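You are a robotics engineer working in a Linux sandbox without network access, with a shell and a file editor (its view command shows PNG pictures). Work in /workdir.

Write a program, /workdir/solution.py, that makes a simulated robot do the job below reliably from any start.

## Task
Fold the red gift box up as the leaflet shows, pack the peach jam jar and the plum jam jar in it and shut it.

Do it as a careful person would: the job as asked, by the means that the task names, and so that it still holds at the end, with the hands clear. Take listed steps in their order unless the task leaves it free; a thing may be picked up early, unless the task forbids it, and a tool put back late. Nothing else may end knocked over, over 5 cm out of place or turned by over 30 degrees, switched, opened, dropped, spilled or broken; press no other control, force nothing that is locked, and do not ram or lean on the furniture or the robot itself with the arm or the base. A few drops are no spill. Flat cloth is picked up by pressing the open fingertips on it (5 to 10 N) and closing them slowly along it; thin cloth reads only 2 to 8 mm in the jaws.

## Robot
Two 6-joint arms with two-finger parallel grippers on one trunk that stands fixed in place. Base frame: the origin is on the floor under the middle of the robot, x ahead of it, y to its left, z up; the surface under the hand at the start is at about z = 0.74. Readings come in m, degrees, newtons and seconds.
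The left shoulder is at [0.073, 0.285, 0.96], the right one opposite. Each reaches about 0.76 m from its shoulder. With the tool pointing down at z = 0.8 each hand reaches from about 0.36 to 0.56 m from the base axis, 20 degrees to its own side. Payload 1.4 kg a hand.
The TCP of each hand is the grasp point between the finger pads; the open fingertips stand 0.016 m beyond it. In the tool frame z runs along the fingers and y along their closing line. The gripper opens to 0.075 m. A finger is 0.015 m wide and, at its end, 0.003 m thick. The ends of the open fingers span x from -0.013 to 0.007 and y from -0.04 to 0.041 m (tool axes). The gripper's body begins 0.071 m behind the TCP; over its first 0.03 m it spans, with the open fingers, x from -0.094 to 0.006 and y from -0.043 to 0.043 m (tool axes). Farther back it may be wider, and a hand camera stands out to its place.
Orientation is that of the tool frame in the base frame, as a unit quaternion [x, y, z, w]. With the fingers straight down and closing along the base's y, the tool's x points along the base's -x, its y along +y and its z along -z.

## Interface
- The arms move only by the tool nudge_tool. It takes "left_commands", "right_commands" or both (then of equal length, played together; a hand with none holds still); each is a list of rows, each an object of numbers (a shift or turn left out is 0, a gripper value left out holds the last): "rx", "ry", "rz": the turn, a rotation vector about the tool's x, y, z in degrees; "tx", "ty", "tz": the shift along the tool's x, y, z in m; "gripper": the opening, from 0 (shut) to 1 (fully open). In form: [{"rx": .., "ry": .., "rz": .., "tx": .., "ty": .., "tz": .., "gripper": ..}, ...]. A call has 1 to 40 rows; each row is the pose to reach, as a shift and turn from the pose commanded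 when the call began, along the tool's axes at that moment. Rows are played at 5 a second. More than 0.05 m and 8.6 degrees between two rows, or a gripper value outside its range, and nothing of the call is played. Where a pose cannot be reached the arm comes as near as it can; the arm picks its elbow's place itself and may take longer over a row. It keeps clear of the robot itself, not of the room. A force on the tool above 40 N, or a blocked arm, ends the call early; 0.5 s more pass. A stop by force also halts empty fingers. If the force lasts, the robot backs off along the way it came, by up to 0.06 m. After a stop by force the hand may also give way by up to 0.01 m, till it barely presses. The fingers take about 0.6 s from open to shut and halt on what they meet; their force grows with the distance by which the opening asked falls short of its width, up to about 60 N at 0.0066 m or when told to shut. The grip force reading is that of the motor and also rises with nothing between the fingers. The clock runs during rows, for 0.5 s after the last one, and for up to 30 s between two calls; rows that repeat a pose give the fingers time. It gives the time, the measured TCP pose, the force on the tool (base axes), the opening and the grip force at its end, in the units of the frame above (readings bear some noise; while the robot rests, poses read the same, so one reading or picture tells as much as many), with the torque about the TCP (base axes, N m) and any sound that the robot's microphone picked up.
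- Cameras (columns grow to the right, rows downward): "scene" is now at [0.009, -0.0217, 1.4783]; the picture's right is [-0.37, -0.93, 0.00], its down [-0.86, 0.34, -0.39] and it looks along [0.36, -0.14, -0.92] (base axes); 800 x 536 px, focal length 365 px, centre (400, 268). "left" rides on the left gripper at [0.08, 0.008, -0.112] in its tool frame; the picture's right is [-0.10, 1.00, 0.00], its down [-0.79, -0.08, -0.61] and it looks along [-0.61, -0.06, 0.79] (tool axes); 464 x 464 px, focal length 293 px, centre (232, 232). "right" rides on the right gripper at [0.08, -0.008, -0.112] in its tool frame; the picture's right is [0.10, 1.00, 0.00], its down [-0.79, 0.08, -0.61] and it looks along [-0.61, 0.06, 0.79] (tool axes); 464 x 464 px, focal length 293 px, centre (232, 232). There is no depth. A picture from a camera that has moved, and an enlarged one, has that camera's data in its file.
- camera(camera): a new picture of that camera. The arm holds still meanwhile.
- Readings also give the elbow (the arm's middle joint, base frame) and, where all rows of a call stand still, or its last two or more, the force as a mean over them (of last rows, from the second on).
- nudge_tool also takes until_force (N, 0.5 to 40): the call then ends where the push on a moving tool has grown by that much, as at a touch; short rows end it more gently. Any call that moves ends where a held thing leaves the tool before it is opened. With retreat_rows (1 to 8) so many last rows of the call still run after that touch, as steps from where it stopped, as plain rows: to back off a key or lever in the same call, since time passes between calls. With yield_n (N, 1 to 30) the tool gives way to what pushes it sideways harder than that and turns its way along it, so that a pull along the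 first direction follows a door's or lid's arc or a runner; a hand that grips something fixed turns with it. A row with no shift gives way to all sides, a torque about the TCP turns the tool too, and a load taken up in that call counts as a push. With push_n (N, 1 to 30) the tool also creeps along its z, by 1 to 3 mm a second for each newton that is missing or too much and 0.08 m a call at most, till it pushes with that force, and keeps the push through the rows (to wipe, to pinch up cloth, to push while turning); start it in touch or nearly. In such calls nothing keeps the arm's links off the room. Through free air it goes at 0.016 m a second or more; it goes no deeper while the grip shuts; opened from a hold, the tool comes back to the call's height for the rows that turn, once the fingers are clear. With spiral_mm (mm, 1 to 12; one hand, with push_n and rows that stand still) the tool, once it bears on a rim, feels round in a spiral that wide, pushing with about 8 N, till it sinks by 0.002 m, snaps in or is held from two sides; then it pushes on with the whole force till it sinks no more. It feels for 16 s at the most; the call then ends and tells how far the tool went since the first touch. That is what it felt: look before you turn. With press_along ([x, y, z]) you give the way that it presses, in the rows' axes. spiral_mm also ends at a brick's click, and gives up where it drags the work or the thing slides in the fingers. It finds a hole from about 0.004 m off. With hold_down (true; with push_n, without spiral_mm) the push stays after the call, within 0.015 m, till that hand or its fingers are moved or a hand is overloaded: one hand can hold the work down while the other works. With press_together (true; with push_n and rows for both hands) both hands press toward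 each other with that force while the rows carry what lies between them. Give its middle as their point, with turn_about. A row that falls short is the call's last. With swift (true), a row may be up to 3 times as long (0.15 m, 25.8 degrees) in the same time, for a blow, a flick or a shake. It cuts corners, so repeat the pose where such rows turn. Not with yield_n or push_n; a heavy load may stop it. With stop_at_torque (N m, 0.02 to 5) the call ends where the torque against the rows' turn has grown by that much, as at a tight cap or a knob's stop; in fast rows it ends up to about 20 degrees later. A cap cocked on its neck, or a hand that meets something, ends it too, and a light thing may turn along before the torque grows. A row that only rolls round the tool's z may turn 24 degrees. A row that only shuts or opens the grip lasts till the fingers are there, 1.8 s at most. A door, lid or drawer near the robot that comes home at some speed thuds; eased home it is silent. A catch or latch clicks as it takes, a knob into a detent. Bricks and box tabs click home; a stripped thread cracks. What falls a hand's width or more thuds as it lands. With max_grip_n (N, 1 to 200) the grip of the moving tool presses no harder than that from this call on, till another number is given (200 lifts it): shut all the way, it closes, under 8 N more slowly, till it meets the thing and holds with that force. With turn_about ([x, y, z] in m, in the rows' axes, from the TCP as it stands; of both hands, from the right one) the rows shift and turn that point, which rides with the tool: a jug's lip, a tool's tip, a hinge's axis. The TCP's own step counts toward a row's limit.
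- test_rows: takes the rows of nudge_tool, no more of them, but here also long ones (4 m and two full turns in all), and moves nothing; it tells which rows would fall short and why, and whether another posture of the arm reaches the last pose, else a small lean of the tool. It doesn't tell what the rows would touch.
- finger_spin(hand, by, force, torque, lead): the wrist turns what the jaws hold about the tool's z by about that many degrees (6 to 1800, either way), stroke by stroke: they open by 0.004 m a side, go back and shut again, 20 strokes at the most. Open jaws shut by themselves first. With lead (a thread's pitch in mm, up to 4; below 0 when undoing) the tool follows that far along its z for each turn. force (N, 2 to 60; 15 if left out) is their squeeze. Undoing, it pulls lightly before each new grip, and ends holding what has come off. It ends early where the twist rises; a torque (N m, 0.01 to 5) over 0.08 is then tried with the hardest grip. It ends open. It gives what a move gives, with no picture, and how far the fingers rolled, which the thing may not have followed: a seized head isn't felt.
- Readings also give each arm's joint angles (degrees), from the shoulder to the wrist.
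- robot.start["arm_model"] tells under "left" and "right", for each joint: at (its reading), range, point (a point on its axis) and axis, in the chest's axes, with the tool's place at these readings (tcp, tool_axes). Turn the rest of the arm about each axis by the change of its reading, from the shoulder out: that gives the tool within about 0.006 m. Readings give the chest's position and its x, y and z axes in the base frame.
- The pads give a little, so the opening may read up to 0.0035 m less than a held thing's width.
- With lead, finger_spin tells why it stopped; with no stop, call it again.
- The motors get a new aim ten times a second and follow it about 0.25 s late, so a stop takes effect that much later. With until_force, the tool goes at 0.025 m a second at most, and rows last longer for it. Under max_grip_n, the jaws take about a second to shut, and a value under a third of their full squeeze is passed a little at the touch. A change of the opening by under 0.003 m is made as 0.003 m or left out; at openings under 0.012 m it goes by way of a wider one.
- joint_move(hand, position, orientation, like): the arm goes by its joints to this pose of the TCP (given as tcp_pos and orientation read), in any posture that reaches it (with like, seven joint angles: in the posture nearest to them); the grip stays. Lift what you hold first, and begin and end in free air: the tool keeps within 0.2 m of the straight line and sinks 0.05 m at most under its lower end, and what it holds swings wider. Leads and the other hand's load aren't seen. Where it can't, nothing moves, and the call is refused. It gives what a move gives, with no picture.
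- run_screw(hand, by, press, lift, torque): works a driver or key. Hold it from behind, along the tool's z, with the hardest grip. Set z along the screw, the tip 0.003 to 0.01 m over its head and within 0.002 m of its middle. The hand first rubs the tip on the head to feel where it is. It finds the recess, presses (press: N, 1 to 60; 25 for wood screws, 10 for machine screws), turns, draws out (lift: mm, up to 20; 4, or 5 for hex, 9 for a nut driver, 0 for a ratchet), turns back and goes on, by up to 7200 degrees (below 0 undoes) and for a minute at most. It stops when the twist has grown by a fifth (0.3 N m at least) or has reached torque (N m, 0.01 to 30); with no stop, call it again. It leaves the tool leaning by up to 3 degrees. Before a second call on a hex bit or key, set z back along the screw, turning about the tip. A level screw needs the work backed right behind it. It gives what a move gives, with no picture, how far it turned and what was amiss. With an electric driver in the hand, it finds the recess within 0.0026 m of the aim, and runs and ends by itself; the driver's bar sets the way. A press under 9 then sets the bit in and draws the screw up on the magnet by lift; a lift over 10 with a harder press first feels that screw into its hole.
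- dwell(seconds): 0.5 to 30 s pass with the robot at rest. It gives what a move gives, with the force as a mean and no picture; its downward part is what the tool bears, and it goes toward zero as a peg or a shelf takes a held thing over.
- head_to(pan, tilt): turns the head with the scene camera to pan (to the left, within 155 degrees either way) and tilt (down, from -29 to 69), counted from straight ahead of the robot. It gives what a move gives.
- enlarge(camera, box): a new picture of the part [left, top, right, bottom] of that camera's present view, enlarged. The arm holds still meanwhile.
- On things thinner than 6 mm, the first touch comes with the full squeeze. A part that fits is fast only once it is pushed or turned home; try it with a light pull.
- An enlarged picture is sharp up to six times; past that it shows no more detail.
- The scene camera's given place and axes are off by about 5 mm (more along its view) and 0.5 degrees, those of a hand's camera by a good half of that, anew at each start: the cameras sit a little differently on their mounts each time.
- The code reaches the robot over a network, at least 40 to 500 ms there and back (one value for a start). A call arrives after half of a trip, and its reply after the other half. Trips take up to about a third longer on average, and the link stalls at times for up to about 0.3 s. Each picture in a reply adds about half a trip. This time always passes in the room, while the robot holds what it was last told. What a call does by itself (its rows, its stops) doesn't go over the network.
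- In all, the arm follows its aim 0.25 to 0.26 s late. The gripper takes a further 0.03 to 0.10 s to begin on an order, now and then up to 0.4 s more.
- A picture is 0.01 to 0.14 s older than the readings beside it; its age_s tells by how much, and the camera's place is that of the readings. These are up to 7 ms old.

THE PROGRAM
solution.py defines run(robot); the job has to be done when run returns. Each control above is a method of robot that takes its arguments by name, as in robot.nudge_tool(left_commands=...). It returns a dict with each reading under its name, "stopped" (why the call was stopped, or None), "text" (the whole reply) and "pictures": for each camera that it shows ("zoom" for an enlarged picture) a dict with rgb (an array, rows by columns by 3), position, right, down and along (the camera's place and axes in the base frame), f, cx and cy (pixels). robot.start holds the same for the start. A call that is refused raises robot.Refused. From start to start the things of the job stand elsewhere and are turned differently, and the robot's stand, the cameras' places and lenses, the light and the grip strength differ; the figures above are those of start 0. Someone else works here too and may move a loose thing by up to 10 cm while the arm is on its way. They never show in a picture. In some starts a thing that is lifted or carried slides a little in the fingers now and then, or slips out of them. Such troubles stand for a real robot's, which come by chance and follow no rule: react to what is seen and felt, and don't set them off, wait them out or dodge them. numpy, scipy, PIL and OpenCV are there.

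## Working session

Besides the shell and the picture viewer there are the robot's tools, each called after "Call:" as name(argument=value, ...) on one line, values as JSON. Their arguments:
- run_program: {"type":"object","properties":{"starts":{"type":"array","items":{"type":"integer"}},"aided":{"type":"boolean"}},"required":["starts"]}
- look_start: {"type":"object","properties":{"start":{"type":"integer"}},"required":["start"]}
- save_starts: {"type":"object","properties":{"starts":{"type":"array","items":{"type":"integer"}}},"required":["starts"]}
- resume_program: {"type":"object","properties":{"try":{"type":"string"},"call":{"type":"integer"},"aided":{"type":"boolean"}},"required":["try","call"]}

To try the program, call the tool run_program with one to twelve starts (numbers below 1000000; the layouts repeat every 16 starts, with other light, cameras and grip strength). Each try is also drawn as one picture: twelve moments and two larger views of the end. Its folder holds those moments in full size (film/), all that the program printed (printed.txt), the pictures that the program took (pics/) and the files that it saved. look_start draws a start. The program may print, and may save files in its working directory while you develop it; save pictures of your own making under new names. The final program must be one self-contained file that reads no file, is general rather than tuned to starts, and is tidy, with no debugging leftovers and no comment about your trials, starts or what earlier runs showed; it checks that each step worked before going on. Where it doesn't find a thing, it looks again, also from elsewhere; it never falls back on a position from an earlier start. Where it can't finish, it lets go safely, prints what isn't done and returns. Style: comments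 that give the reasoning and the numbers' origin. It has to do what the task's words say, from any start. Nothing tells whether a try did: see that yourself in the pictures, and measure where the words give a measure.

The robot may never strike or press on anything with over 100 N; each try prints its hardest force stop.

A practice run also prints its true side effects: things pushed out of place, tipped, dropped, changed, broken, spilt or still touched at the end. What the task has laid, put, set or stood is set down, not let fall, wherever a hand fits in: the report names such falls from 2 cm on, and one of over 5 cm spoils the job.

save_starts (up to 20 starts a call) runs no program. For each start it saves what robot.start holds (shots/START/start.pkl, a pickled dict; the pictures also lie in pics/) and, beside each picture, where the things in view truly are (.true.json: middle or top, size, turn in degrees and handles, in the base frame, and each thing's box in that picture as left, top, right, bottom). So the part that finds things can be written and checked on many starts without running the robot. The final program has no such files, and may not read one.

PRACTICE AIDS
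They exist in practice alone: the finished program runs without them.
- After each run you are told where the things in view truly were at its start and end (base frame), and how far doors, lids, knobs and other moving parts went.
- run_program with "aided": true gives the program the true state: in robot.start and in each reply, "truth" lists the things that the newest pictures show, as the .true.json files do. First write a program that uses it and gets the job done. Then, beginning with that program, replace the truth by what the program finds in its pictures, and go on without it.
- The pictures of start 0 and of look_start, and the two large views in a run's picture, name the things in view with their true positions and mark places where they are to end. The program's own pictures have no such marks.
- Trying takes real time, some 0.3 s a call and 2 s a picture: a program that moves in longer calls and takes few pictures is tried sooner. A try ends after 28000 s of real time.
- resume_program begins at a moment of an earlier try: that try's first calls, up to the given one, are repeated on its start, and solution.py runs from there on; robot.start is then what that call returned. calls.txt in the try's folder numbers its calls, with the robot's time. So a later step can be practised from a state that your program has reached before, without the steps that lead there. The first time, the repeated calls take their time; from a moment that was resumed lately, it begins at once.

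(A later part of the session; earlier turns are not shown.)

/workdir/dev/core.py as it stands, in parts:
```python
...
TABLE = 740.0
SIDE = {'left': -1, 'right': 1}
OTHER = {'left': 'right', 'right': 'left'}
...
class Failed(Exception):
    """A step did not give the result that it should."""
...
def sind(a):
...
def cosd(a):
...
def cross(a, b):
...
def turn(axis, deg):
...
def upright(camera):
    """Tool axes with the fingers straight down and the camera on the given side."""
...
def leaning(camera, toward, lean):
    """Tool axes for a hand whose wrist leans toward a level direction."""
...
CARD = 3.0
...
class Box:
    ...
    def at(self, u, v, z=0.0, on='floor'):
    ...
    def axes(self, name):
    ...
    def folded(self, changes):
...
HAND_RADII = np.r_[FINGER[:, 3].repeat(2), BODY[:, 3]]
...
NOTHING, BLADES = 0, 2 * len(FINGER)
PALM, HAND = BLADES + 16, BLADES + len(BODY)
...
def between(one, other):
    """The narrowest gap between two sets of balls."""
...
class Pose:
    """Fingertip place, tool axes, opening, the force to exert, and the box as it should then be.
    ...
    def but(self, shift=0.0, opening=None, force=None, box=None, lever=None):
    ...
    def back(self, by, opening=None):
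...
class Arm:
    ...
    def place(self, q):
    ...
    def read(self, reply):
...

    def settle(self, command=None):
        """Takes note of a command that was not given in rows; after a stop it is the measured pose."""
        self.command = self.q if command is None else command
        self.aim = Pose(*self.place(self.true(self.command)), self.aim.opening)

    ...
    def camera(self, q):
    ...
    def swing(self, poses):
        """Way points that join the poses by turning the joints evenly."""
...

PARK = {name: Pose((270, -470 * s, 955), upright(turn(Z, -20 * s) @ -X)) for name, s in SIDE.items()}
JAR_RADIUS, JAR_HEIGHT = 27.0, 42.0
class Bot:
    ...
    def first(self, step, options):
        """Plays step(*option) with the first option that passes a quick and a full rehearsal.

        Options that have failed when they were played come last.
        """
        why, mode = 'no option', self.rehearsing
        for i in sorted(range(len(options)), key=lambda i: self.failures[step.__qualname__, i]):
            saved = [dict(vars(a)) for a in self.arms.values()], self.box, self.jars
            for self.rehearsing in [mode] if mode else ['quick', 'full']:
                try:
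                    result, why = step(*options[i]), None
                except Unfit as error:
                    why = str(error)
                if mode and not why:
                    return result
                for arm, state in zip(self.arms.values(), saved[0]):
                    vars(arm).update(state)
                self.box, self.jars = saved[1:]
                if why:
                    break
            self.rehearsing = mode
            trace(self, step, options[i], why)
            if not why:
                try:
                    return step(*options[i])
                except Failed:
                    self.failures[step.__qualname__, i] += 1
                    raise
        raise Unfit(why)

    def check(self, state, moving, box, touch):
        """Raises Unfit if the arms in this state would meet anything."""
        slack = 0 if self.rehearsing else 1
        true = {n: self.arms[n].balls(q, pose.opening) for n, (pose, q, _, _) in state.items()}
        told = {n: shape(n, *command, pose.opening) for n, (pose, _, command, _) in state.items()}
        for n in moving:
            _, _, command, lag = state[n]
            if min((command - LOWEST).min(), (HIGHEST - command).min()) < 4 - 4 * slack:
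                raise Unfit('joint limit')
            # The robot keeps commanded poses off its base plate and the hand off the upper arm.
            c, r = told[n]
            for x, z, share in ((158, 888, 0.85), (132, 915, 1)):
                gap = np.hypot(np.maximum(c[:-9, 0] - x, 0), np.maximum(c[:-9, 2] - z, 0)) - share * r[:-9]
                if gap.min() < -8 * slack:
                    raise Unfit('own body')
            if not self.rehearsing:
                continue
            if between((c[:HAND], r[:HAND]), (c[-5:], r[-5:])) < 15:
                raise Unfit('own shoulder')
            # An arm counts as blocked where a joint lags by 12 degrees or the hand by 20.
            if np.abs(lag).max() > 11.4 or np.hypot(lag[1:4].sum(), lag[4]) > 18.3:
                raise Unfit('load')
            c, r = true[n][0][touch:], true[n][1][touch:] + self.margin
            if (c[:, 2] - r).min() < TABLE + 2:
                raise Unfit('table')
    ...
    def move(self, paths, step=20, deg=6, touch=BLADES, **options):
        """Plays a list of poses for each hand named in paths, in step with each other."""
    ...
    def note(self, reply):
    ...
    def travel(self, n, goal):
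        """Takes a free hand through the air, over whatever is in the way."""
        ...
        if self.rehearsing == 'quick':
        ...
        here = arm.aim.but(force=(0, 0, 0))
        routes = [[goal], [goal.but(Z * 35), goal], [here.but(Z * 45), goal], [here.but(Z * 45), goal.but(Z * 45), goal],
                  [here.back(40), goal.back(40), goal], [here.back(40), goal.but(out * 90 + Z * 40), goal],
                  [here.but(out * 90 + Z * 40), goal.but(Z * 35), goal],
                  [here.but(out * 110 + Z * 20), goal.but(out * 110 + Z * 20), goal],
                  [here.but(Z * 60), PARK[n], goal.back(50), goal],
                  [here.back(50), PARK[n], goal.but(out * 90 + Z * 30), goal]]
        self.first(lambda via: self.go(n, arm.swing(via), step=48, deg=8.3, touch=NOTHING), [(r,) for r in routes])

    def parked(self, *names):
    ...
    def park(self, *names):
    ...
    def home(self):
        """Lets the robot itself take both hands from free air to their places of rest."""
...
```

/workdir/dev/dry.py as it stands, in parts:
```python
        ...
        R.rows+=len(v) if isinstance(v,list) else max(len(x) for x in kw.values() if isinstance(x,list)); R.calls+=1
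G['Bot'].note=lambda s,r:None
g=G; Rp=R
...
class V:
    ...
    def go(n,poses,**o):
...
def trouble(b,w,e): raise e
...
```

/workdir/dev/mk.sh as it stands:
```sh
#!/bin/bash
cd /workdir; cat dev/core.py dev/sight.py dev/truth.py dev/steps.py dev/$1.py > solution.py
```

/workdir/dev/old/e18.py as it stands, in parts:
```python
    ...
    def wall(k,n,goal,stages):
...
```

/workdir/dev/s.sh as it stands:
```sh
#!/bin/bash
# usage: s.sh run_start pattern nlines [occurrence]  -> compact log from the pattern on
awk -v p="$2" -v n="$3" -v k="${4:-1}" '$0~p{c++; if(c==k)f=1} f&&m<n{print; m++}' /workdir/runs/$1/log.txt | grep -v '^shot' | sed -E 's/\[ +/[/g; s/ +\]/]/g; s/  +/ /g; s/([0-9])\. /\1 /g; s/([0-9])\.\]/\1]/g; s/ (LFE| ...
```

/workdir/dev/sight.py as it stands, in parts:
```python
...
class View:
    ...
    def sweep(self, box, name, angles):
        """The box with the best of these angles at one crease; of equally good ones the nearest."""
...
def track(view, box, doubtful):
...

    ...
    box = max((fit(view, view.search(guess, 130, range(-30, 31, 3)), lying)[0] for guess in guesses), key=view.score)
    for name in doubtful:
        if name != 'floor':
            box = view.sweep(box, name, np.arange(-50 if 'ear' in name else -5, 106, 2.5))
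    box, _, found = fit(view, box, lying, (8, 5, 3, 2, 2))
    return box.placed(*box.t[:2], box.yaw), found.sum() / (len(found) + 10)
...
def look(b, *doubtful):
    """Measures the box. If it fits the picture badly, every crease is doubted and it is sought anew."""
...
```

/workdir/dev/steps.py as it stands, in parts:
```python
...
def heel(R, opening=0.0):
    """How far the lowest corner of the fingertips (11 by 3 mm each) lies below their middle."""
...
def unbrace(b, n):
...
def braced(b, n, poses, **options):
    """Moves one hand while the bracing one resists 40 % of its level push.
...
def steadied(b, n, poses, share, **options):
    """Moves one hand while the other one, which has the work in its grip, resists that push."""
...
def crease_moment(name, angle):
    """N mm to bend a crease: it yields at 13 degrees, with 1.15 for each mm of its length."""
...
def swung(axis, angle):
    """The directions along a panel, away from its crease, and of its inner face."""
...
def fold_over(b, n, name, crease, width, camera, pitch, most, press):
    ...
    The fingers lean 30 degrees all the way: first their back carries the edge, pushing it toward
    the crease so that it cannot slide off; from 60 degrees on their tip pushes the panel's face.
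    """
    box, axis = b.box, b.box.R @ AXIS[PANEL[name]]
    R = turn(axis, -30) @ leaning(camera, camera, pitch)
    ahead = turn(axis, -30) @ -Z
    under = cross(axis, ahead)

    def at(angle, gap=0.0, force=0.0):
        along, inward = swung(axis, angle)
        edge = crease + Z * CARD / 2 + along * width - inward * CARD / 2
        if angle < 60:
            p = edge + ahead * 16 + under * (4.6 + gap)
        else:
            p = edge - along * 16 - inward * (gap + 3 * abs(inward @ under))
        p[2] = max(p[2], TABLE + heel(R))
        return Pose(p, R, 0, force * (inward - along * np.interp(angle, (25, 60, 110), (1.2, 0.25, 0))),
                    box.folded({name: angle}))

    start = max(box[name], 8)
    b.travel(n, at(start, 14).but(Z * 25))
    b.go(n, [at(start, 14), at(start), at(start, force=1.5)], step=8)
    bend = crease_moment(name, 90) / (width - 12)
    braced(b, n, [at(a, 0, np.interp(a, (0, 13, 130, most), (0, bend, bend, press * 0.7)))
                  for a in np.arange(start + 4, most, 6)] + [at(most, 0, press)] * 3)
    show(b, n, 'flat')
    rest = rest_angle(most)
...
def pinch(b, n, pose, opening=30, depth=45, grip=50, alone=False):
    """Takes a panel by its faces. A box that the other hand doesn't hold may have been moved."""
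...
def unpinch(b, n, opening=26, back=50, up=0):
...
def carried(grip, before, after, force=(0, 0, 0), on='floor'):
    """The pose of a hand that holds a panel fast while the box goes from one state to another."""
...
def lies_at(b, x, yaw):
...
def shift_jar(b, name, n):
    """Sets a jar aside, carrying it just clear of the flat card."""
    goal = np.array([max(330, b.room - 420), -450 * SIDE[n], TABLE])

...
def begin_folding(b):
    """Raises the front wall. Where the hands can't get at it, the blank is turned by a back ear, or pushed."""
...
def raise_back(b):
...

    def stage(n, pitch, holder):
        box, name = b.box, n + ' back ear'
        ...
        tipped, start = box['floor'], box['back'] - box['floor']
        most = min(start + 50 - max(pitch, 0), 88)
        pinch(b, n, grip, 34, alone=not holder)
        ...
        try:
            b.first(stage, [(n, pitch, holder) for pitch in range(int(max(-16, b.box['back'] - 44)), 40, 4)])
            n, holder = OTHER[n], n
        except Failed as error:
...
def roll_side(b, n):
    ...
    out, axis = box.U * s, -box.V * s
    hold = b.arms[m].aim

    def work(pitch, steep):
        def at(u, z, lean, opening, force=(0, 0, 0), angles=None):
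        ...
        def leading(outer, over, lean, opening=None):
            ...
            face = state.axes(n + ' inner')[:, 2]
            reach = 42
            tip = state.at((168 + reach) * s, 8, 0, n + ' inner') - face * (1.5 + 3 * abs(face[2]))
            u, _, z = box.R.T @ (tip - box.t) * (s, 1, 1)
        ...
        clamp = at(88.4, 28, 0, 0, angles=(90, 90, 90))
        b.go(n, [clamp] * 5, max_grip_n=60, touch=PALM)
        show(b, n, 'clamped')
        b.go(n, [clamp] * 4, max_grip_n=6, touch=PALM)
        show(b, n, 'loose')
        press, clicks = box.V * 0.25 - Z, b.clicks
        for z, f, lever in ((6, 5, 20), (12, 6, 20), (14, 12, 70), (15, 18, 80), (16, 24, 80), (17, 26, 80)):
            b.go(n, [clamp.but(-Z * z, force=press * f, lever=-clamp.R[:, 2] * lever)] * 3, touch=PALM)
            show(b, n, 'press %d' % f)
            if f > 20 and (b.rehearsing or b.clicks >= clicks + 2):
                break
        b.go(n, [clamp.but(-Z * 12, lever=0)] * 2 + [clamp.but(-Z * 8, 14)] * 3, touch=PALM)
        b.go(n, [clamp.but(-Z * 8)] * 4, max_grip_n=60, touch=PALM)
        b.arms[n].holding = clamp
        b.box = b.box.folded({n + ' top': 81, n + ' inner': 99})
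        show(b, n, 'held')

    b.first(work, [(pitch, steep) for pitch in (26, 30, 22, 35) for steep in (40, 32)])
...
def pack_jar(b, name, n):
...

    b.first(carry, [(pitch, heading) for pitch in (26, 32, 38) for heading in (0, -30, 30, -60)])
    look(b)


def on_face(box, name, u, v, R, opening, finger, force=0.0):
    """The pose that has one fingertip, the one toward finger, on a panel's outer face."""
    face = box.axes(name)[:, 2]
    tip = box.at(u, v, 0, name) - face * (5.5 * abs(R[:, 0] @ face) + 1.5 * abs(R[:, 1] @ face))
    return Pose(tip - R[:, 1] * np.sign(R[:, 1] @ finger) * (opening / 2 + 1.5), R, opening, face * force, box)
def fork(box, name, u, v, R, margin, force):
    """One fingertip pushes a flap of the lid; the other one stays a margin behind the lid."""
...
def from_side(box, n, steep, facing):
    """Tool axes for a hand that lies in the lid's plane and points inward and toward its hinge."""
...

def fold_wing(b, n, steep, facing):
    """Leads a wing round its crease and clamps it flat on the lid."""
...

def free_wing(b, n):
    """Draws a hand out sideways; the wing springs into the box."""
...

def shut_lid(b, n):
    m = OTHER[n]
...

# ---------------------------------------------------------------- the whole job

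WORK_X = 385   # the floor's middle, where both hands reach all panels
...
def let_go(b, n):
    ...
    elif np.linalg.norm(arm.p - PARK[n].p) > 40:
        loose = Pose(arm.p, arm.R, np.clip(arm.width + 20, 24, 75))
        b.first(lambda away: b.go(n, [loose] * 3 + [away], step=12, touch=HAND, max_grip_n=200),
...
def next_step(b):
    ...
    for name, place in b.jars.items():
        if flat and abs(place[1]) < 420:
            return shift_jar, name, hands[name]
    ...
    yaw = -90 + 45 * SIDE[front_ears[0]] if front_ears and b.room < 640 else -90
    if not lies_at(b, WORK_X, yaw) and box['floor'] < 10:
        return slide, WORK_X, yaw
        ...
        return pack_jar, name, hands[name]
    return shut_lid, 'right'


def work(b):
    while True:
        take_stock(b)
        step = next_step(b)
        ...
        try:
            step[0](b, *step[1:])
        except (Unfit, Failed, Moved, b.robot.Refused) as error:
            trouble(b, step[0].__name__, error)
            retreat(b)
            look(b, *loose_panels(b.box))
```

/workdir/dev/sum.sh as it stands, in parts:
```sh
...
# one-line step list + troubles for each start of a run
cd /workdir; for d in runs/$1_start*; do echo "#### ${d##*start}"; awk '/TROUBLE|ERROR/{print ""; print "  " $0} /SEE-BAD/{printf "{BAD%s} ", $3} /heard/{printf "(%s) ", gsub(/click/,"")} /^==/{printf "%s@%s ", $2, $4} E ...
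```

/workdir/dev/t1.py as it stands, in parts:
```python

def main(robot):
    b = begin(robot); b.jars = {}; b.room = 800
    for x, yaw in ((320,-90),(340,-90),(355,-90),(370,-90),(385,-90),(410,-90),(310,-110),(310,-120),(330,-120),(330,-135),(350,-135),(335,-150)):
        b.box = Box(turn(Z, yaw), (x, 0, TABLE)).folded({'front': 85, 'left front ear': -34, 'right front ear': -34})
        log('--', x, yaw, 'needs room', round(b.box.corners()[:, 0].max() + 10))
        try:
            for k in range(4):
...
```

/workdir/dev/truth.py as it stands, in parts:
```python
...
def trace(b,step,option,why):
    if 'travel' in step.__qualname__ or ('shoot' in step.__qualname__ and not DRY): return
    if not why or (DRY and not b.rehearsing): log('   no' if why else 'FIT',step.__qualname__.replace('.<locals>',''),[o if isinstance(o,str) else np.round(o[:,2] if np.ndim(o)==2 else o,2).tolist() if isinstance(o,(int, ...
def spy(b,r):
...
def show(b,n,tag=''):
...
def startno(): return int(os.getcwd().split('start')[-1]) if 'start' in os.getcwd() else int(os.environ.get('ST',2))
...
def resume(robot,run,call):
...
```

```bash
cd /workdir && for d in runs/059_start* runs/060_start*; do grep -E '^(lifted|let go|flat|rest . t[0-9]+ tip [^|]*w0)|force on the tool' $d/log.txt | awk -v s=${d##*start} 'BEGIN{printf "%s: ", s} /^lifted/{match($0,/err \[[^]]*\]/); e=substr($0,RSTART+4,RLENGTH-4); gsub(/\.[0-9]*/,"",e); gsub(/ +/," ",e); k=($0~/tip \[ *-?[0-9.]+ +-[0-9]/)?"front":(($0~/tip \[ *-/)?"LBE":"RBE"); match($0,k"=[0-9]+"); printf "| %s %s %s ", $2, substr($0,RSTART,RLENGTH), e} /^let go/{match($0,k"=[0-9]+"); printf ">%s ", substr($0,RSTART+length(k)+1,RLENGTH-length(k)-1)} /^flat/{match($0,k"=[0-9]+"); printf ">%s ", substr($0,RSTART+length(k)+1,RLENGTH-length(k)-1)} /TEXT/{printf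 "STOP "} END{print ""}'; done | cut -c1-230
```

```text
0: | l LBE=28 [-2 0 -7 ] >10 >172 | l front=5 [-13 46 7] >5 >150 >84 | r RBE=31 [ 2 0 -4] >11 >172 >172 >100 
1: STOP 
10: | l front=25 [ -2 -5 -12] >7 >149 | l LBE=28 [-2 -0 -6] >9 >172 | r RBE=26 [ 5 0 -8] >8 >172 
11: | l LBE=25 [-4 1 -8] >8 >172 | r front=28 [ 0 -7 -10] >8 >157 | r RBE=28 [ 4 -0 -6] >10 >172 
2: | l LBE=31 [-1 0 -4] >12 >172 | l front=6 [-8 45 6] >6 >152 | r RBE=25 [ 5 0 -9] >7 >172 
3: | l LBE=33 [-2 1 -3] >14 >172 | r front=28 [-0 -6 -9] >8 >158 >86 | r RBE=31 [ 3 0 -5] >12 >172 
4: | r front=5 [ 1 1 -11] >5 >148 | l LBE=26 [-4 -1 -8] >9 >172 | r RBE=25 [ 5 -0 -9] >8 >172 >88 >88 >88 >88 >88 
5: | l LBE=30 [-2 1 -5] >11 >172 | r front=6 [ 6 43 2] >6 >158 | r RBE=27 [ 4 0 -7] >9 >172 
6: | l front=32 [-0 -6 -6] >13 >160 | l LBE=25 [-5 -0 -9] >8 >172 | r RBE=29 [ 4 -0 -6] >11 >172 
7: | l front=24 [ 0 -8 -13] >6 >152 | l LBE=26 [-5 0 -8] >9 >172 | r RBE=28 [ 3 -0 -6] >10 >172 >84 >84 >84 >84 >84 
8: | l front=24 [ 0 -7 -12] >6 >151 | l LBE=25 [-4 -0 -9] >9 >172 | r RBE=27 [ 3 -0 -7] >9 >172 >89 >89 >89 >89 >89 
9: | l LBE=29 [-2 1 -6 ] >10 >172 | l  [-12 50 7] > > | l front=6 [-7 43 3] >6 >159 >86 | r RBE=28 [ 4 0 -7] >10 >172 STOP 
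112: | l LBE=26 [-2 -0 -8] >9 >172 | l front=6 [-10 46 5] >6 >155 | r RBE=32 [ 3 -0 -4] >12 >172 >92 
113: | r LBE=30 [-5 -2 -5] >12 STOP STOP 
114: | l LBE=35 [ 0 1 -2 ] >15 >172 | l front=28 [ -0 -6 -10 ] >9 >157 | r RBE=27 [ 4 0 -7] >10 >172 >92 
115: | l LBE=33 [-2 0 -3] >13 >172 | r front=6 [ 6 46 4 ] >6 >156 | r RBE=27 [ 5 -0 -8] >9 >172 >92 
116: | r front=23 [ 0 -9 -15] >6 >149 | l LBE=27 [-4 -1 -7] >9 >172 | r RBE=25 [ 5 -0 -9] >8 >172 
118: | l front=5 [-21 52 14] >5 STOP >160 | l LBE=31 [-3 -1 -5] >12 >172 | r RBE=29 [ 4 -1 -6] >11 >172 
119: | l front=23 [ 1 -7 -14] >5 >150 | l LBE=25 [-6 -1 -9] >8 >172 | r RBE=27 [ 3 0 -7] >9 >172 
121: | l LBE=30 [-3 -0 -5 ] >10 >172 | l front=6 [-10 44 4] >6 >158 | r RBE=31 [ 2 -0 -4] >12 >172 >91 
124: | r front=6 [17 54 13] >6 STOP >161 | l LBE=23 [ -5 0 -10] >8 >172 | r RBE=28 [ 5 -0 -7] >10 >172 
125: | l LBE=27 [-3 -0 -7] >9 >172 | r front=5 [ 8 46 7 ] >5 >156 | r RBE=25 [ 5 -0 -9] >8 >172 >93 
126: | l front=6 [-1 41 2] >6 >152 | l LBE=24 [-3 -0 -9] >8 >172 | r RBE=29 [ 3 -1 -6] >10 >172 
127: | r front=5 [ 9 43 6] >5 >156 | l LBE=24 [ -6 -0 -10] >8 >172 | r RBE=23 [ 4 0 -10] >8 >172 
```

```bash
cd /workdir && cp dev/steps.py dev/old/steps_060.py && cp dev/core.py dev/old/core_060.py && cp dev/sight.py dev/old/sight_060.py && python3 - <<'E'
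s=open('dev/steps.py').read()
old="""    bend = crease_moment(name, 90) / (width - 12)
    braced(b, n, [at(a, 0, np.interp(a, (0, 13, 130, most), (0, bend, bend, press * 0.7)))
                  for a in np.arange(start + 4, most, 6)] + [at(most, 0, press)] * 3)
"""
new="""    show(b, n, 'wedged')
    bend = crease_moment(name, 90) / (width - 12)
    for part in np.array_split(np.arange(start + 4, most, 6), 9):
        braced(b, n, [at(a, 0, np.interp(a, (0, 13, 130, most), (0, bend, bend, press * 0.7))) for a in part])
        show(b, n, 'fold %.0f' % part[-1])
        if not b.rehearsing and not DRY and 60 < part[-1] < 85:
            b.robot.camera(camera=n); b.robot.camera(camera=OTHER[n])
    braced(b, n, [at(most, 0, press)] * 3)
"""
assert old in s
open('dev/steps.py','w').write(s.replace(old,new))
open('dev/r1.py','w').write("""

def main(robot):
    b = resume(robot, '060_start%d' % startno(), {113: 57, 118: 64, 124: 64}[startno()])
    begin_folding(b)
""")
E
dev/mk.sh r1
```

```text
(no output)
```

Call:
resume_program(try="060_start113", call=57, aided=true)

```text
start 113: the program ran to its end; ended at 144 s after 20 calls; force stops 0; side effects: none; picture: runs/061_start113/film.png
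truly, at the start (base frame, m): red gift box middle [0.523, -0.17, 0.741], turned 17.0 degrees; peach jam jar middle [0.41, 0.271, 0.761], turned -102.0 degrees; red gift box inside top [0.522, -0.166, 0.743], turned 17.0 degrees; plum jam jar middle [0.542, -0.447, 0.761], turned -83.0 degrees; red gift box left lid wing middle [0.368, -0.03, 0.741], turned to 0.0 degrees (shut 90.0, open 0.0); red gift box tuck flap middle [0.446, 0.083, 0.741], turned to -0.0 degrees (shut 90.0, open 0.0); red gift box left back ear middle [0.387, -0.118, 0.741], turned to 0.0 degrees (shut 90.0, open 0.0); red gift box lid middle [0.471, 0.002, 0.741], turned to -0.0 degrees (shut 90.0, open 0.0); red gift box back wall middle [0.496, -0.083, 0.741], turned to -0.0 degrees (shut 90.0, open 0.0); red gift box left wall top middle [0.365, -0.218, 0.741], turned to 0.0 degrees (shut 90.0, open 0.0); red gift box left inner wall middle [0.33, -0.229, 0.741], turned to 0.0 degrees (shut 90.0, open 0.0); red gift box left outer wall middle [0.401, -0.207, 0.741], turned to -0.0 degrees (shut 90.0, open 0.0); red gift box right lid wing middle [0.573, 0.033, 0.741], turned to 0.0 degrees (shut 90.0, open 0.0); red gift box left front ear middle [0.439, -0.289, 0.741], turned to -0.0 degrees (shut 90.0, open 0.0); red gift box right back ear middle [0.607, -0.051, 0.741], turned to 0.0 degrees (shut 90.0, open 0.0)
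truly, at the end (base frame, m): red gift box middle [0.528, -0.168, 0.742], turned 17.0 degrees; peach jam jar middle [0.365, 0.447, 0.761], turned -102.0 degrees; red gift box inside top [0.527, -0.164, 0.743], turned 17.0 degrees; plum jam jar middle [0.542, -0.447, 0.761], turned -83.0 degrees; red gift box back wall middle [0.501, -0.081, 0.741], turned to -0.0 degrees (shut 90.0, open 0.0); red gift box left back ear middle [0.392, -0.117, 0.747], turned to 12.3 degrees (shut 90.0, open 0.0); red gift box left wall top middle [0.371, -0.217, 0.742], turned to 0.0 degrees (shut 90.0, open 0.0); red gift box left outer wall middle [0.406, -0.206, 0.742], turned to 0.0 degrees (shut 90.0, open 0.0); red gift box lid middle [0.475, 0.003, 0.742], turned to 0.0 degrees (shut 90.0, open 0.0); red gift box right back ear middle [0.612, -0.049, 0.742], turned to 0.0 degrees (shut 90.0, open 0.0); red gift box left inner wall middle [0.336, -0.228, 0.742], turned to 0.0 degrees (shut 90.0, open 0.0); red gift box left lid wing middle [0.372, -0.029, 0.742], turned to 0.0 degrees (shut 90.0, open 0.0); red gift box right lid wing middle [0.577, 0.035, 0.742], turned to 0.0 degrees (shut 90.0, open 0.0); red gift box right outer wall middle [0.65, -0.13, 0.742], turned to 0.0 degrees (shut 90.0, open 0.0); red gift box right wall top middle [0.686, -0.119, 0.742], turned to 0.0 degrees (shut 90.0, open 0.0); red gift box tuck flap middle [0.45, 0.085, 0.742], turned to -0.0 degrees (shut 90.0, open 0.0)
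truly, parts that move: red gift box left lid wing turns from 90 (shut) to 0 (open) degrees: 0 at the start, 0 to 0 on the way, 0 at the end; red gift box tuck flap turns from 90 (shut) to 0 (open) degrees: -0 at the start, -0 to -0 on the way, -0 at the end; red gift box left back ear turns from 90 (shut) to 0 (open) degrees: 0 at the start, 0 to 32.3 on the way, 12.3 at the end; red gift box lid turns from 90 (shut) to 0 (open) degrees: -0 at the start, -0 to -0 on the way, 0 at the end; red gift box back wall turns from 90 (shut) to 0 (open) degrees: -0 at the start, -0 to -0 on the way, -0 at the end; red gift box left wall top turns from 90 (shut) to 0 (open) degrees: 0 at the start, 0 to 0 on the way, 0 at the end; red gift box left inner wall turns from 90 (shut) to 0 (open) degrees: 0 at the start, 0 to 0 on the way, 0 at the end; red gift box left outer wall turns from 90 (shut) to 0 (open) degrees: -0 at the start, -0 to -0 on the way, 0 at the end
```

```bash
cd /workdir; W=170 dev/s.sh 061_start113 'FIT raise_panel' 24; ls runs/061_start113/pics | grep png | tr '\n' ' '
```

```text
FIT raise_panel.work [[-90, 82], [30, 85], 'right', [0.34, -0.41, -0.85], 40, 13] 
see confirm 1 0.91 [-1 0.7] 0.1 {'LW': 3}
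brace l t114 tip [30.3 85.1 9.1] err [0.3 0.1 3.1] F [-2.2 0.7 13] w40.0/0 | | box [1 -0] 0 0
FIT raise_panel.work.<lambda> [[-0.29, 0.96, 0.0], -16] 
lifted r t128 tip [-115.9 80 36.1] err [-4.6 -2 -4.2] F [-5 -0.2 1.2] w40.5/3 | LBE=32 | box [1 -0] 0 0
let go r t130 tip [-131.5 81.7 29.7] err [-0.7 -0.3 -0.4] F [1 -0 -1.9] w40.0/0 | LBE=12 | box [1 -0] 0 0
FIT raise_panel.work.<lambda> [[-0.29, 0.96, 0.0], 0] 
wedged r t136 tip [-141.3 81.3 3] err [-3.9 -0.7 1.5] F [-6.5 -1.7 5.1] w0.0/41 | LBE=9 | box [2 -1] 0 0
fold 26 r t137 tip [-141.4 80.8 3.2] err [-8 -1.2 -3.6] F [-5.5 -0.7 2.2] w0.0/41 | LBE=9 | box [2 -1] 0 0
fold 44 r t138 tip [-140 80.3 10.1] err [-15.6 -1.7 -10.4] F [-4.1 -0.1 0.2] w0.0/41 | LBE=16 | box [2 -1] 0 0
fold 62 r t140 tip [-138.2 80.1 14.3] err [-27.4 -1.9 -16.9] F [-7.7 -0.5 1.3] w0.0/41 | LBE=20 | box [2 -1] 0 0
fold 80 r t141 tip [-137.6 79.1 15.2] err [-37.1 -2.9 -21] F [-7.6 -1.5 1.9] w0.0/41 | LBE=22 | box [2 -1] 0 0
 TEXT ['stopped in row 3 (left hand): the arm was blocked (hand on something outside)
ERROR Failed('stopped in row 3 (left hand): the arm was blocked (hand on something outside)
073_scene.png 074_scene.png 077_zoom.png 092_right.png 093_left.png 095_right.png 096_left.png 099_scene.png 
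```

```bash
cd /workdir && python3 - <<'E'
from PIL import Image
a=Image.open('runs/061_start113/pics/092_right.png').crop((132,110,332,310)).resize((600,600),Image.LANCZOS)
b=Image.open('runs/061_start113/pics/095_right.png').crop((132,110,332,310)).resize((600,600),Image.LANCZOS)
M=Image.new('RGB',(1200,600)); M.paste(a,(0,0)); M.paste(b,(600,0)); M.save('pics/m.png')
E
```

```text
(no output)
```

View /workdir/pics/m.png

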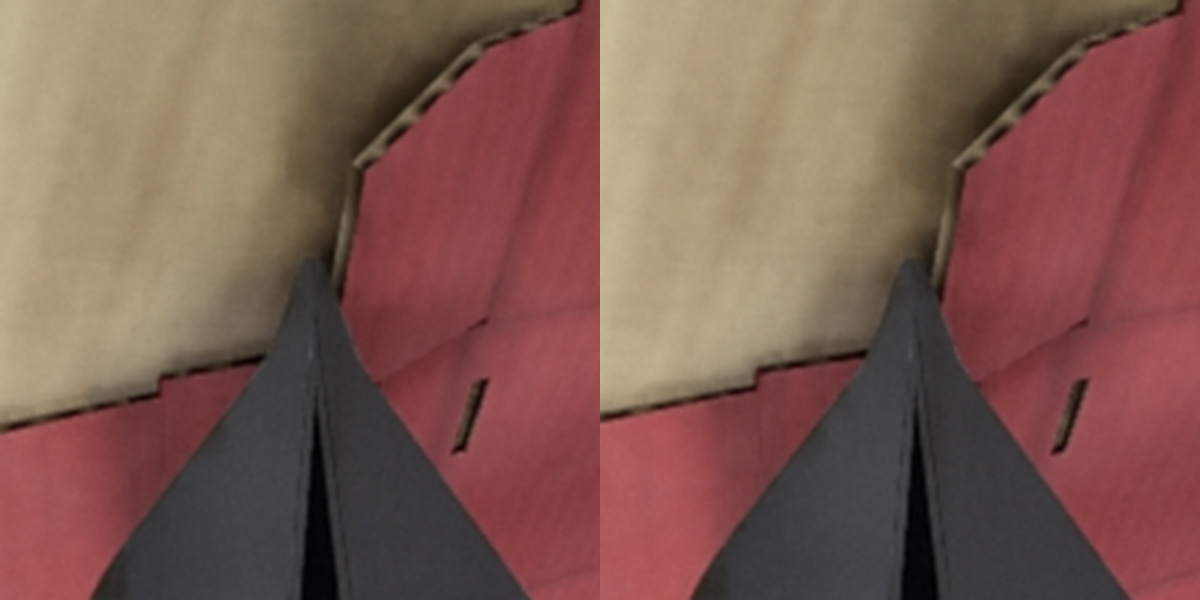

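```bash
cd /workdir
cp dev/old/steps_060.py dev/steps.py && python3 - <<'E'
def edit(path, pairs):
    s=open(path).read()
    for old,new in pairs:
        assert s.count(old)==1,(path,old[:70],s.count(old))
        s=s.replace(old,new)
    open(path,'w').write(s)

edit('dev/core.py',[
("PARK = {name: Pose((270, -470 * s, 955), upright(turn(Z, -20 * s) @ -X)) for name, s in SIDE.items()}",
 "PARK = {name: Pose((292, -478 * s, 955), turn(Z, -20 * s) @ leaning(-X, -X, 8)) for name, s in SIDE.items()}"),
("""                except Failed:
                    self.failures""","""                except (Failed, Unfit):
                    self.failures"""),
("""            c, r = told[n]
""","""            c, r = told[n][0], told[n][1] + 12 * (np.arange(len(told[n][1])) == HAND - 1)   # the camera has corners
"""),
("""            if between((c[:HAND], r[:HAND]), (c[-5:], r[-5:])) < 15:""","""            if between((c[:HAND], HAND_RADII), (c[-5:], r[-5:])) < 15:"""),
("""        routes = [[goal], [goal.but(Z * 35), goal], [here.but(Z * 45), goal], [here.but(Z * 45), goal.but(Z * 45), goal],
                  [here.back(40), goal.back(40), goal], [here.back(40), goal.but(out * 90 + Z * 40), goal],
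                  [here.but(out * 90 + Z * 40), goal.but(Z * 35), goal],
                  [here.but(out * 110 + Z * 20), goal.but(out * 110 + Z * 20), goal],
                  [here.but(Z * 60), PARK[n], goal.back(50), goal],
                  [here.back(50), PARK[n], goal.but(out * 90 + Z * 30), goal]]
        self.first(lambda via: self.go(n, arm.swing(via), step=48, deg=8.3, touch=NOTHING), [(r,) for r in routes])
""","""
        def ways(end):
            return [[], [end.but(Z * 40)], [end.back(40)], [end.but(out * 90 + Z * 35)], [end.but(out * 120 + Z * 10)]]

        routes = sorted((i + j + 4 * len(middle), i, leave + middle + arrive + [goal]) for middle in ([], [PARK[n]])
                        for i, leave in enumerate(ways(here)) for j, arrive in enumerate(ways(goal))
                        if not middle or i == j != 0)
        self.first(lambda via: self.go(n, arm.swing(via), step=48, deg=8.3, touch=NOTHING), [r[2:] for r in routes])
""".replace("routes = sorted((i + j + 4 * len(middle), i, leave + middle + arrive + [goal]) for middle in ([], [PARK[n]])\n                        for i, leave in enumerate(ways(here)) for j, arrive in enumerate(ways(goal))\n                        if not middle or i == j != 0)",
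"routes = [ways(here)[i] + ways(goal)[j] for i, j in sorted(np.ndindex(5, 5), key=max)]\n        routes += [leave + [PARK[n]] + arrive for leave, arrive in zip(ways(here)[1:], ways(goal)[1:])]").replace("arm.swing(via), step=48, deg=8.3, touch=NOTHING), [r[2:] for r in routes])","arm.swing([*via, goal]), step=48, deg=8.3, touch=NOTHING),\n                   [(via,) for via in routes])")),
("""    def settle(self, command=None):""","""    @property
    def lag(self):
        \"\"\"From the fingertips to where they should be.\"\"\"
        return self.aim.p - self.p

    def settle(self, command=None):"""),
])

edit('dev/sight.py',[
("""    for name in doubtful:
        if name != 'floor':
            box = view.sweep(box, name, np.arange(-50 if 'ear' in name else -5, 106, 2.5))
""","""    if 'lid' in doubtful:   # the tuck rides on the lid, so either one can hide a wrong angle of the other
        box = max((view.sweep(box.folded({'tuck': a}), 'lid', range(-5, 96, 4)) for a in (0, 55, 90)), key=view.score)
    for name in doubtful:
        if name != 'floor':
            box = view.sweep(box, name, np.arange(-50 if 'ear' in name else -5, 106, 2.5))
"""),
])

edit('dev/steps.py',[
# fold_over
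("""    the crease so that it cannot slide off; from 60 degrees on their tip pushes the panel's face.
""","""    the crease so that it cannot slide off; from 60 degrees on their tip pushes the panel's face.
    Below 45 degrees the edge sticks to the finger, so only from there on do the fingers go deeper.
"""),
("""    under = cross(axis, ahead)

    def at(angle, gap=0.0, force=0.0):
        along, inward = swung(axis, angle)
        edge = crease + Z * CARD / 2 + along * width - inward * CARD / 2
        if angle < 60:
            p = edge + ahead * 16 + under * (4.6 + gap)
        else:
            p = edge - along * 16 - inward * (gap + 3 * abs(inward @ under))
""","""    under = cross(axis, ahead)
    start = max(box[name] - 5, 370 / width)   # the edge is at least 6.5 mm up
    shallow = np.clip((width * sind(start) - heel(R)) / cosd(30), 6, 16)

    def at(angle, gap=0.0, force=0.0):
        along, inward = swung(axis, angle)
        edge = crease + Z * CARD / 2 + along * width - inward * CARD / 2
        depth = np.interp(angle, (45, 75), (shallow, 16))
        if angle < 60:
            p = edge + ahead * depth + under * (3 + depth / 10 + gap)
        else:
            p = edge - along * depth - inward * (gap + 3 * abs(inward @ under))
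"""),
("""    start = max(box[name], 8)
    b.travel(n, at(start, 14).but(Z * 25))
    b.go(n, [at(start, 14), at(start), at(start, force=1.5)], step=8)
    bend = crease_moment(name, 90) / (width - 12)
    braced(b, n, [at(a, 0, np.interp(a, (0, 13, 130, most), (0, bend, bend, press * 0.7)))
                  for a in np.arange(start + 4, most, 6)] + [at(most, 0, press)] * 3)
""","""    b.travel(n, at(start, 18).but(Z * 25))
    b.go(n, [at(start, 18), at(start, 2), at(start, force=1.5)], step=8)
    show(b, n, 'wedged')
    bend = crease_moment(name, 90) / (width - 12)
    angles = np.arange(start + 4, most, 6)
    for part in np.array_split(angles, [8, 12]):
        braced(b, n, [at(a, 0, np.interp(a, (0, 13, 130, most), (0, bend, bend, press * 0.7))) for a in part])
        show(b, n, 'fold %.0f' % part[-1])
        if part[-1] < 110 and np.linalg.norm(b.arms[n].lag) > 30:
            raise Failed('the finger is stuck on the edge of the %s' % name)
    braced(b, n, [at(most, 0, press)] * 3)
"""),
("""    for part in np.array_split(angles, [8, 12]):""","""    for part in filter(len, np.split(angles, np.searchsorted(angles, [58, 82]))):"""),
# jars
("goal = np.array([max(330, b.room - 420), -450 * SIDE[n], TABLE])","goal = np.array([max(350, b.room - 420), -450 * SIDE[n], TABLE])"),
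("""    b.first(carry, [(pitch, heading) for pitch in (26, 32, 38) for heading in (0, -30, 30, -60)])
    look(b)
""","""    try:
        b.first(carry, [(pitch, heading) for pitch in (26, 32, 38) for heading in (0, -30, 30, -60)])
    except Unfit:
        if not b.parked():
            raise
        shift_jar(b, name, n)
    look(b)
"""),
("        if flat and abs(place[1]) < 420:","        if flat and (abs(place[1]) < 420 or place[0] < 320):"),
# raise_back
("    def stage(n, pitch, holder):","    def stage(n, holder, pitch, limit):"),
("most = min(start + 50 - max(pitch, 0), 88)","most = min(start + limit - max(pitch, 0), 88)"),
("""            b.first(stage, [(n, pitch, holder) for pitch in range(int(max(-16, b.box['back'] - 44)), 40, 4)])
""","""            pitches = range(int(max(-16, b.box['back'] - 44)), 40, 4)
            b.first(stage, [(n, holder, pitch, limit) for pitch in pitches for limit in (50, 44) if limit > pitch + 9])
"""),
# roll_side
("""    hold = b.arms[m].aim

    def work(pitch, steep):""","""    hold, latched = b.arms[m].aim, b.clicks + 2

    def work(pitch, steep):"""),
("            reach = 42\n","            reach = np.interp(over, (125, 155), (42, 48))\n"),
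("""        b.go(n, [clamp] * 5, max_grip_n=60, touch=PALM)
        show(b, n, 'clamped')
        b.go(n, [clamp] * 4, max_grip_n=6, touch=PALM)
        show(b, n, 'loose')
        press, clicks = box.V * 0.25 - Z, b.clicks
        for z, f, lever in ((6, 5, 20), (12, 6, 20), (14, 12, 70), (15, 18, 80), (16, 24, 80), (17, 26, 80)):
            b.go(n, [clamp.but(-Z * z, force=press * f, lever=-clamp.R[:, 2] * lever)] * 3, touch=PALM)
            show(b, n, 'press %d' % f)
            if f > 20 and (b.rehearsing or b.clicks >= clicks + 2):
                break
        b.go(n, [clamp.but(-Z * 12, lever=0)] * 2 + [clamp.but(-Z * 8, 14)] * 3, touch=PALM)
        b.go(n, [clamp.but(-Z * 8)] * 4, max_grip_n=60, touch=PALM)
        b.arms[n].holding = clamp
        b.box = b.box.folded({n + ' top': 81, n + ' inner': 99})
        show(b, n, 'held')
""","""        b.go(n, [clamp.but(-Z * 3)] * 5, max_grip_n=60, touch=PALM)
        show(b, n, 'clamped')
        for _ in range(5):
            # Two walls and an ear are 9 mm thick. If the tabs jam on the floor short of that, a lower grip frees them.
            if b.arms[n].width < 11:
                seat(clamp)
            loose = max(b.arms[n].width + 4, 14)
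            b.go(n, [clamp.but(-Z * 12, loose)] * 3 + [clamp.but(-Z * 8, loose)] * 2, touch=PALM)
            b.go(n, [clamp.but(-Z * 8)] * 5, max_grip_n=60, touch=PALM)
            show(b, n, 'held')
            if b.rehearsing or b.clicks >= latched:
                b.arms[n].holding, b.box = clamp, b.box.folded({n + ' top': 81, n + ' inner': 99})
                return
        raise Failed('the tabs of the %s wall have not clicked' % n)

    def seat(clamp):
        \"\"\"Presses on the wall's top with the palm, the fingers being loose guides, till both tabs are in.\"\"\"
        b.go(n, [clamp.but(-Z * 3)] * 4, max_grip_n=6, touch=PALM)
        for z, f, lever in ((6, 5, 20), (12, 6, 20), (14, 12, 70), (15, 18, 80), (16, 24, 80), (17, 26, 80)):
            b.go(n, [clamp.but(-Z * z, force=(box.V * 0.25 - Z) * f, lever=-clamp.R[:, 2] * lever)] * 3, touch=PALM)
            show(b, n, 'press %d' % f)
            if f > 20 and b.clicks >= latched:
                break
"""),
])

s=open('dev/steps.py').read()
a,z=s.index("def fold_wing(b, n, steep, facing):"),s.index("def free_wing(b, n):")
s=s[:a]+'''def fold_wings(b, names, steep, facing):
    """Leads wings round their creases and clamps them flat on the lid.

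    A single hand needs the other one to hold the lid; two hands steady each other. Where the lid
    is half down, the fingers go nearer to its tuck, to stay above the side walls.
    """
    box = b.box
    inward, start = box.axes('lid')[:, 2], min(box[n + ' wing'] for n in names)
    u, v = (np.interp(box['lid'], (10, 40), place) for place in ((127, 121), (190, 203)))

    def at(n, angle, force=2.6):
        R, state = from_side(box, n, steep, facing), box.folded({k + ' wing': angle for k in names})
        pose = fork(state, n + ' wing', u * SIDE[n], v, R, np.interp(angle, (105, 135), (16, 0)), force)
        return pose.but(inward * np.interp(angle, (0, 20, 90, 135), (0, 5, 5, 0)), box=state)

    def play(paths, share):
        if len(names) == 1:
            return steadied(b, names[0], paths[names[0]], share, max_grip_n=50)
        b.move(paths, max_grip_n=50)

    for n in names:
        first, off = at(n, start, 0), -box.axes(n + ' wing')[:, 2]
        b.travel(n, first.but(off * 16).back(45))
        b.go(n, [first.but(off * 16), first.but(off * 3)], step=12)
    for part in np.array_split(np.arange(start + 5, 165, 6), 3):
        play({n: [at(n, a) for a in part] for n in names}, 0.8)
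        show(b, n, 'wing %.0f' % part[-1])
    flat = box.folded({n + ' wing': 172 for n in names})
    play({n: [Pose(box.at(40 * SIDE[n], v, 5, 'lid'), b.arms[n].aim.R, 0, box=flat)] * 4 for n in names}, 0)
    for n in names:
        show(b, n, 'wing flat')
        if not b.rehearsing and not 4.5 < b.arms[n].width < 12:   # two thicknesses of card
            raise Failed('the %s wing is not in the jaws' % n)


def lower_lid(b, angle, names):
    box = b.box
    states = [box.folded({'lid': a}) for a in np.linspace(box['lid'], angle, int(abs(angle - box['lid']) / 4) + 2)[1:]]
    b.move({n: [carried(b.arms[n].aim, box, state, b.arms[n].aim.force, 'lid') for state in states] for n in names})


'''+s[z:]
a,z=s.index("def shut_lid(b, n):"),s.index("# ---------------------------------------------------------------- the whole job")
s=s[:a]+'''def tuck_in(b, m, pitch, facing):
    """Folds the tuck, leads it in behind the front wall and presses the lid home.

    The other hand holds the lid till the tuck is folded. The tuck then stands on the wings' ends at
    115 degrees; it needs 108 to pass the wall.
    """
    box, n, own = b.box, OTHER[m], b.box.U * SIDE[m]
    R, u = turn(box.U, 18) @ leaning(own * facing, own, pitch), 42 * SIDE[m]
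    start = max(box['tuck'] - 8, 0)

    def at(angle, force, margin=14):
        """While the tuck slopes toward its crease, the finger keeps well out on it."""
        return fork(box.folded({'tuck': angle}), 'tuck', u, np.interp(angle, (40, 90), (280, 273)), R, margin, force)

    b.travel(m, at(start, 0).but(Z * 30))
    for force in (4.8, 6.2, 7.6):
        b.go(m, [at(start, 0).but(Z * 4)], step=10)
        steadied(b, m, [at(start, force / 2)] + [at(start + a, force) for a in range(6, 42, 7)], 1)
        show(b, m, 'tuck 41')
        if b.arms[m].lag[2] > -7:
            break
        steadied(b, m, [at(start, 0).but(Z * 20)], 1)
    else:
        raise Failed('the tuck would not bend')
    steadied(b, m, [at(a, 4.6) for a in np.arange(start + 48, 119, 7)] + [at(118, 6)] * 2, 1)
    show(b, m, 'tuck stop')
    if np.linalg.norm(b.arms[m].lag) > 18:
        raise Failed('the finger has lost the tuck')
    steadied(b, m, [at(116, 6, 7), at(116, 5, 4)] + [at(116, 0, 2).but(force=R[:, 2] * 2)] * 2, 0.5)
    show(b, m, 'forked')
    b.go(n, [b.arms[n].aim.but(force=(0, 0, 0))])
    free_wing(b, n)
    lower_lid(b, 65, [m])
    show(b, m, 'tuck in')
    b.go(m, [on_face(b.box.folded({'lid': a, 'tuck': 90 + (90 - a) * 0.7}), 'lid', u, 200, R, 66, box.V, f)
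             for a, f in ((66, 3), (68, 3), (72, 4), (77, 4), (82, 4), (86, 5), (90, 6), (90, 10), *[(90, 12)] * 12)])
    show(b, m, 'pressed')
    unbrace(b, m)
    show(b, m, 'left')
    b.park()


def shut_lid(b):
    """Folds the wings in, lowers the lid till they are between the side walls, and tucks it in."""
    m = 'right' if b.box['left wing'] > 25 > b.box['right wing'] else 'left'
    n = OTHER[m]
    postures = [(steep, facing) for steep in (30, 40, 20, 50) for facing in (-1, 1)]

    def hold(*posture):
        pinch(b, m, Pose(b.box.at(66 * SIDE[m], 205, CARD / 2, 'lid'), from_side(b.box, m, *posture)), 36, 70, alone=True)
        b.first(first_wing, postures)

    def first_wing(*posture):
        fold_wings(b, [n], *posture)
        unpinch(b, m, 32, 85)
        b.first(last_wings, [([m], *posture) for posture in postures])

    def last_wings(names, *posture):
        fold_wings(b, names, *posture)
        lower_lid(b, 47, SIDE)
        show(b, n, 'lowered')
        free_wing(b, m)
        b.first(tuck_in, [(b, m, pitch, facing) for pitch in (15, 25, 0) for facing in (1, -1)])

    if b.box[m + ' wing'] < 25:
        b.first(hold, [(steep, facing) for steep in (45, 35) for facing in (-1, 1)])
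    else:
        b.first(last_wings, [([m, n], *posture) for posture in postures])
    look(b, 'lid', 'tuck', 'left wing', 'right wing')


'''+s[z:]
open('dev/steps.py','w').write(s)
edit('dev/steps.py',[
("    return shut_lid, 'right'\n","    return shut_lid,\n"),
("    if not lies_at(b, WORK_X, yaw) and box['floor'] < 10:","    if not lies_at(b, WORK_X, yaw) and box['floor'] < 10 and box['lid'] < 20:"),
("np.clip(arm.width + 20, 24, 75))","min(arm.width + 40, 75))"),
("""        try:
            step[0](b, *step[1:])
        except (Unfit, Failed, Moved, b.robot.Refused) as error:
            trouble(b, step[0].__name__, error)
""","""        # The balls are a little larger than the hand; where nothing fits, that allowance is given up.
        b.margin = -min(2 * unfit, 6)
        try:
            step[0](b, *step[1:])
            unfit = 0
        except (Unfit, Failed, Moved, b.robot.Refused) as error:
            trouble(b, step[0].__name__, error)
            unfit += isinstance(error, Unfit)
"""),
("def work(b):\n    while True:","def work(b):\n    unfit = 0\n    while True:"),
])
E
sed -i 's/s\/shut_lid_right\/L\/g/s\/shut_lid\/L\/g/' dev/sum.sh
dev/mk.sh all; grep -n -A14 "def travel" solution.py | tail -12; export OMP_NUM_THREADS=1; for c in 060_start115:199 060_start118:280 060_start119:278 060_start126:323; do CK=$c python3 dev/dry.py 3 2>&1 | cut -c1-170 | grep -v '^--' | tail -7; echo; done
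```

```text
598-        if self.rehearsing == 'quick':
599-            arm.aim, arm.command = goal, arm.solve(goal)[1]
600-            return self.go(n, [goal], touch=NOTHING)
601-        here = arm.aim.but(force=(0, 0, 0))
602-
603-        def ways(end):
604-            return [[], [end.but(Z * 40)], [end.back(40)], [end.but(out * 90 + Z * 35)], [end.but(out * 120 + Z * 10)]]
605-
606-        routes = [ways(here)[i] + ways(goal)[j] for i, j in sorted(np.ndindex(5, 5), key=max)]
607-        routes += [leave + [PARK[n]] + arrive for leave, arrive in zip(ways(here)[1:], ways(goal)[1:])]
608-        self.first(lambda via: self.go(n, arm.swing([*via, goal]), step=48, deg=8.3, touch=NOTHING),
609-                   [(via,) for via in routes])
Error Failed('the tabs of the right wall have not clicked') ['run', '<lambda>', 'work', 'trouble', 'work', 'raise_walls', 'roll_side', 'work'] 1618
    no {'raise_back.stage:out of reach': 2, 'raise_back.stage:joint limit': 2, 'raise_back.stage:box': 1}
FIT raise_back.stage ['right', '.', -8, 44] 
FIT raise_back.stage ['left', 'right', -2, 50] 
FIT roll_side.work [26, 40] 

rows 387 calls 68 sim~ 138.60000000000002 cpu 1

Error Failed('the right wing is not in the jaws') ['run', '<lambda>', 'work', 'trouble', 'work', 'shut_lid', 'hold', 'first_wing'] 1737
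    no {'pack_jar.carry:own body': 1}
FIT pack_jar.carry [26, -30] 
FIT shut_lid.hold [45, -1] 
FIT shut_lid.first_wing [30, -1] 

rows 163 calls 17 sim~ 47.900000000000006 cpu 3

Error Failed('the right wing is not in the jaws') ['run', '<lambda>', 'work', 'trouble', 'work', 'shut_lid', 'hold', 'first_wing'] 1737
    no {'pack_jar.carry:own body': 11, 'pack_jar.carry:joint limit': 1, 'shift_jar.carry:own body': 1}
FIT shift_jar.carry [45, 0] 
FIT shut_lid.hold [45, -1] 
FIT shut_lid.first_wing [30, -1] 

rows 131 calls 16 sim~ 40.6 cpu 3

Error Unfit('joint limit') ['run', '<lambda>', 'work', 'trouble', 'work', 'shut_lid'] 495
    no {'shut_lid.last_wings:joint limit': 4, 'shut_lid.last_wings:out of reach': 4}

rows 0 calls 0 sim~ 0.0 cpu 0
```

```bash
cd /workdir && cat > dev/ed.py <<'E'
def edit(path, pairs):
    s=open(path).read()
    for old,new in pairs:
        assert s.count(old)==1,(path,old[:70],s.count(old))
        s=s.replace(old,new)
    open(path,'w').write(s)
def between(path,a,z,new):
    s=open(path).read(); i=s.index(a); j=s.index(z,i); open(path,'w').write(s[:i]+new+s[j:])
E
python3 - <<'E'
import sys; sys.path.insert(0,'dev')
from ed import *
edit('dev/dry.py',[("G['Bot'].note=lambda s,r:None","def note(s,r):\n    s.clicks+=2\n    for a in s.arms.values(): a.width=7 if a.width==3 else a.width\nG['Bot'].note=note")])
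edit('dev/steps.py',[
("def fold_wings(b, names, steep, facing):","def fold_wings(b, postures):"),
("""    box = b.box
    inward, start = box.axes('lid')""","""    box, names = b.box, list(postures)
    inward, start = box.axes('lid')"""),
("from_side(box, n, steep, facing), box.folded({k","from_side(box, n, *postures[n]), box.folded({k"),
("""        b.first(first_wing, postures)

    def first_wing(*posture):
        fold_wings(b, [n], *posture)
        unpinch(b, m, 32, 85)
        b.first(last_wings, [([m], *posture) for posture in postures])

    def last_wings(names, *posture):
        fold_wings(b, names, *posture)
""","""        b.first(first_wing, postures)

    def first_wing(*posture):
        fold_wings(b, {n: posture})
        unpinch(b, m, 32, 85)
        b.first(last_wings, [({m: posture},) for posture in postures])

    def last_wings(hands):
        fold_wings(b, hands)
"""),
("b.first(last_wings, [([m, n], *posture) for posture in postures])","b.first(last_wings, [({m: one, n: other},) for one in postures for other in postures])"),
])
edit('dev/truth.py',[("[o if isinstance(o,str) else","[o if isinstance(o,(str,dict)) else")])
E
dev/mk.sh all; export OMP_NUM_THREADS=1; CK=060_start126:323 WHY=fold_wings python3 dev/dry.py 3 2>&1 | cut -c1-170 | sort | uniq -c | sort -rn | head -20
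```

```text
      8 WHY quick joint limit  left [-10.  45. 168. -84.  22.  85.] tip [-140.  -30.  112.] [('fold_wings', 1727), ('travel', 600)] {'back': 91, 'lid': 53, 'left outer': 89, 'lef
      8 WHY quick joint limit  left [ 57. -28. 182. -37. 111. -58.] tip [-129.  -46.  123.] [('fold_wings', 1727), ('travel', 600)] {'back': 91, 'lid': 53, 'left outer': 89, 'lef
      8 WHY quick joint limit  left [ -7.  42. 177. -95.  34.  89.] tip [-138.  -36.  116.] [('fold_wings', 1727), ('travel', 600)] {'back': 91, 'lid': 53, 'left outer': 89, 'lef
      8 WHY quick joint limit  left [   1.   41.  185. -106.   51.   95.] tip [-134.  -41.  120.] [('fold_wings', 1727), ('travel', 600)] {'back': 91, 'lid': 53, 'left outer': 89
      1 rows 0 calls 0 sim~ 0.0 cpu 0
      1 Error Unfit('joint limit') ['run', '<lambda>', 'work', 'trouble', 'work', 'shut_lid'] 495
      1 -- shut_lid [341.  22.] -80 front=90 back=91 lid=53 LFE=99 LBE=97 LO=89 LT=77 LI=97 LW=95 RFE=94 RBE=101 RO=89 RT=79 RI=98 RW=102
      1     no {'shut_lid.last_wings:joint limit': 32, 'shut_lid.last_wings:out of reach': 32}
      1 
```

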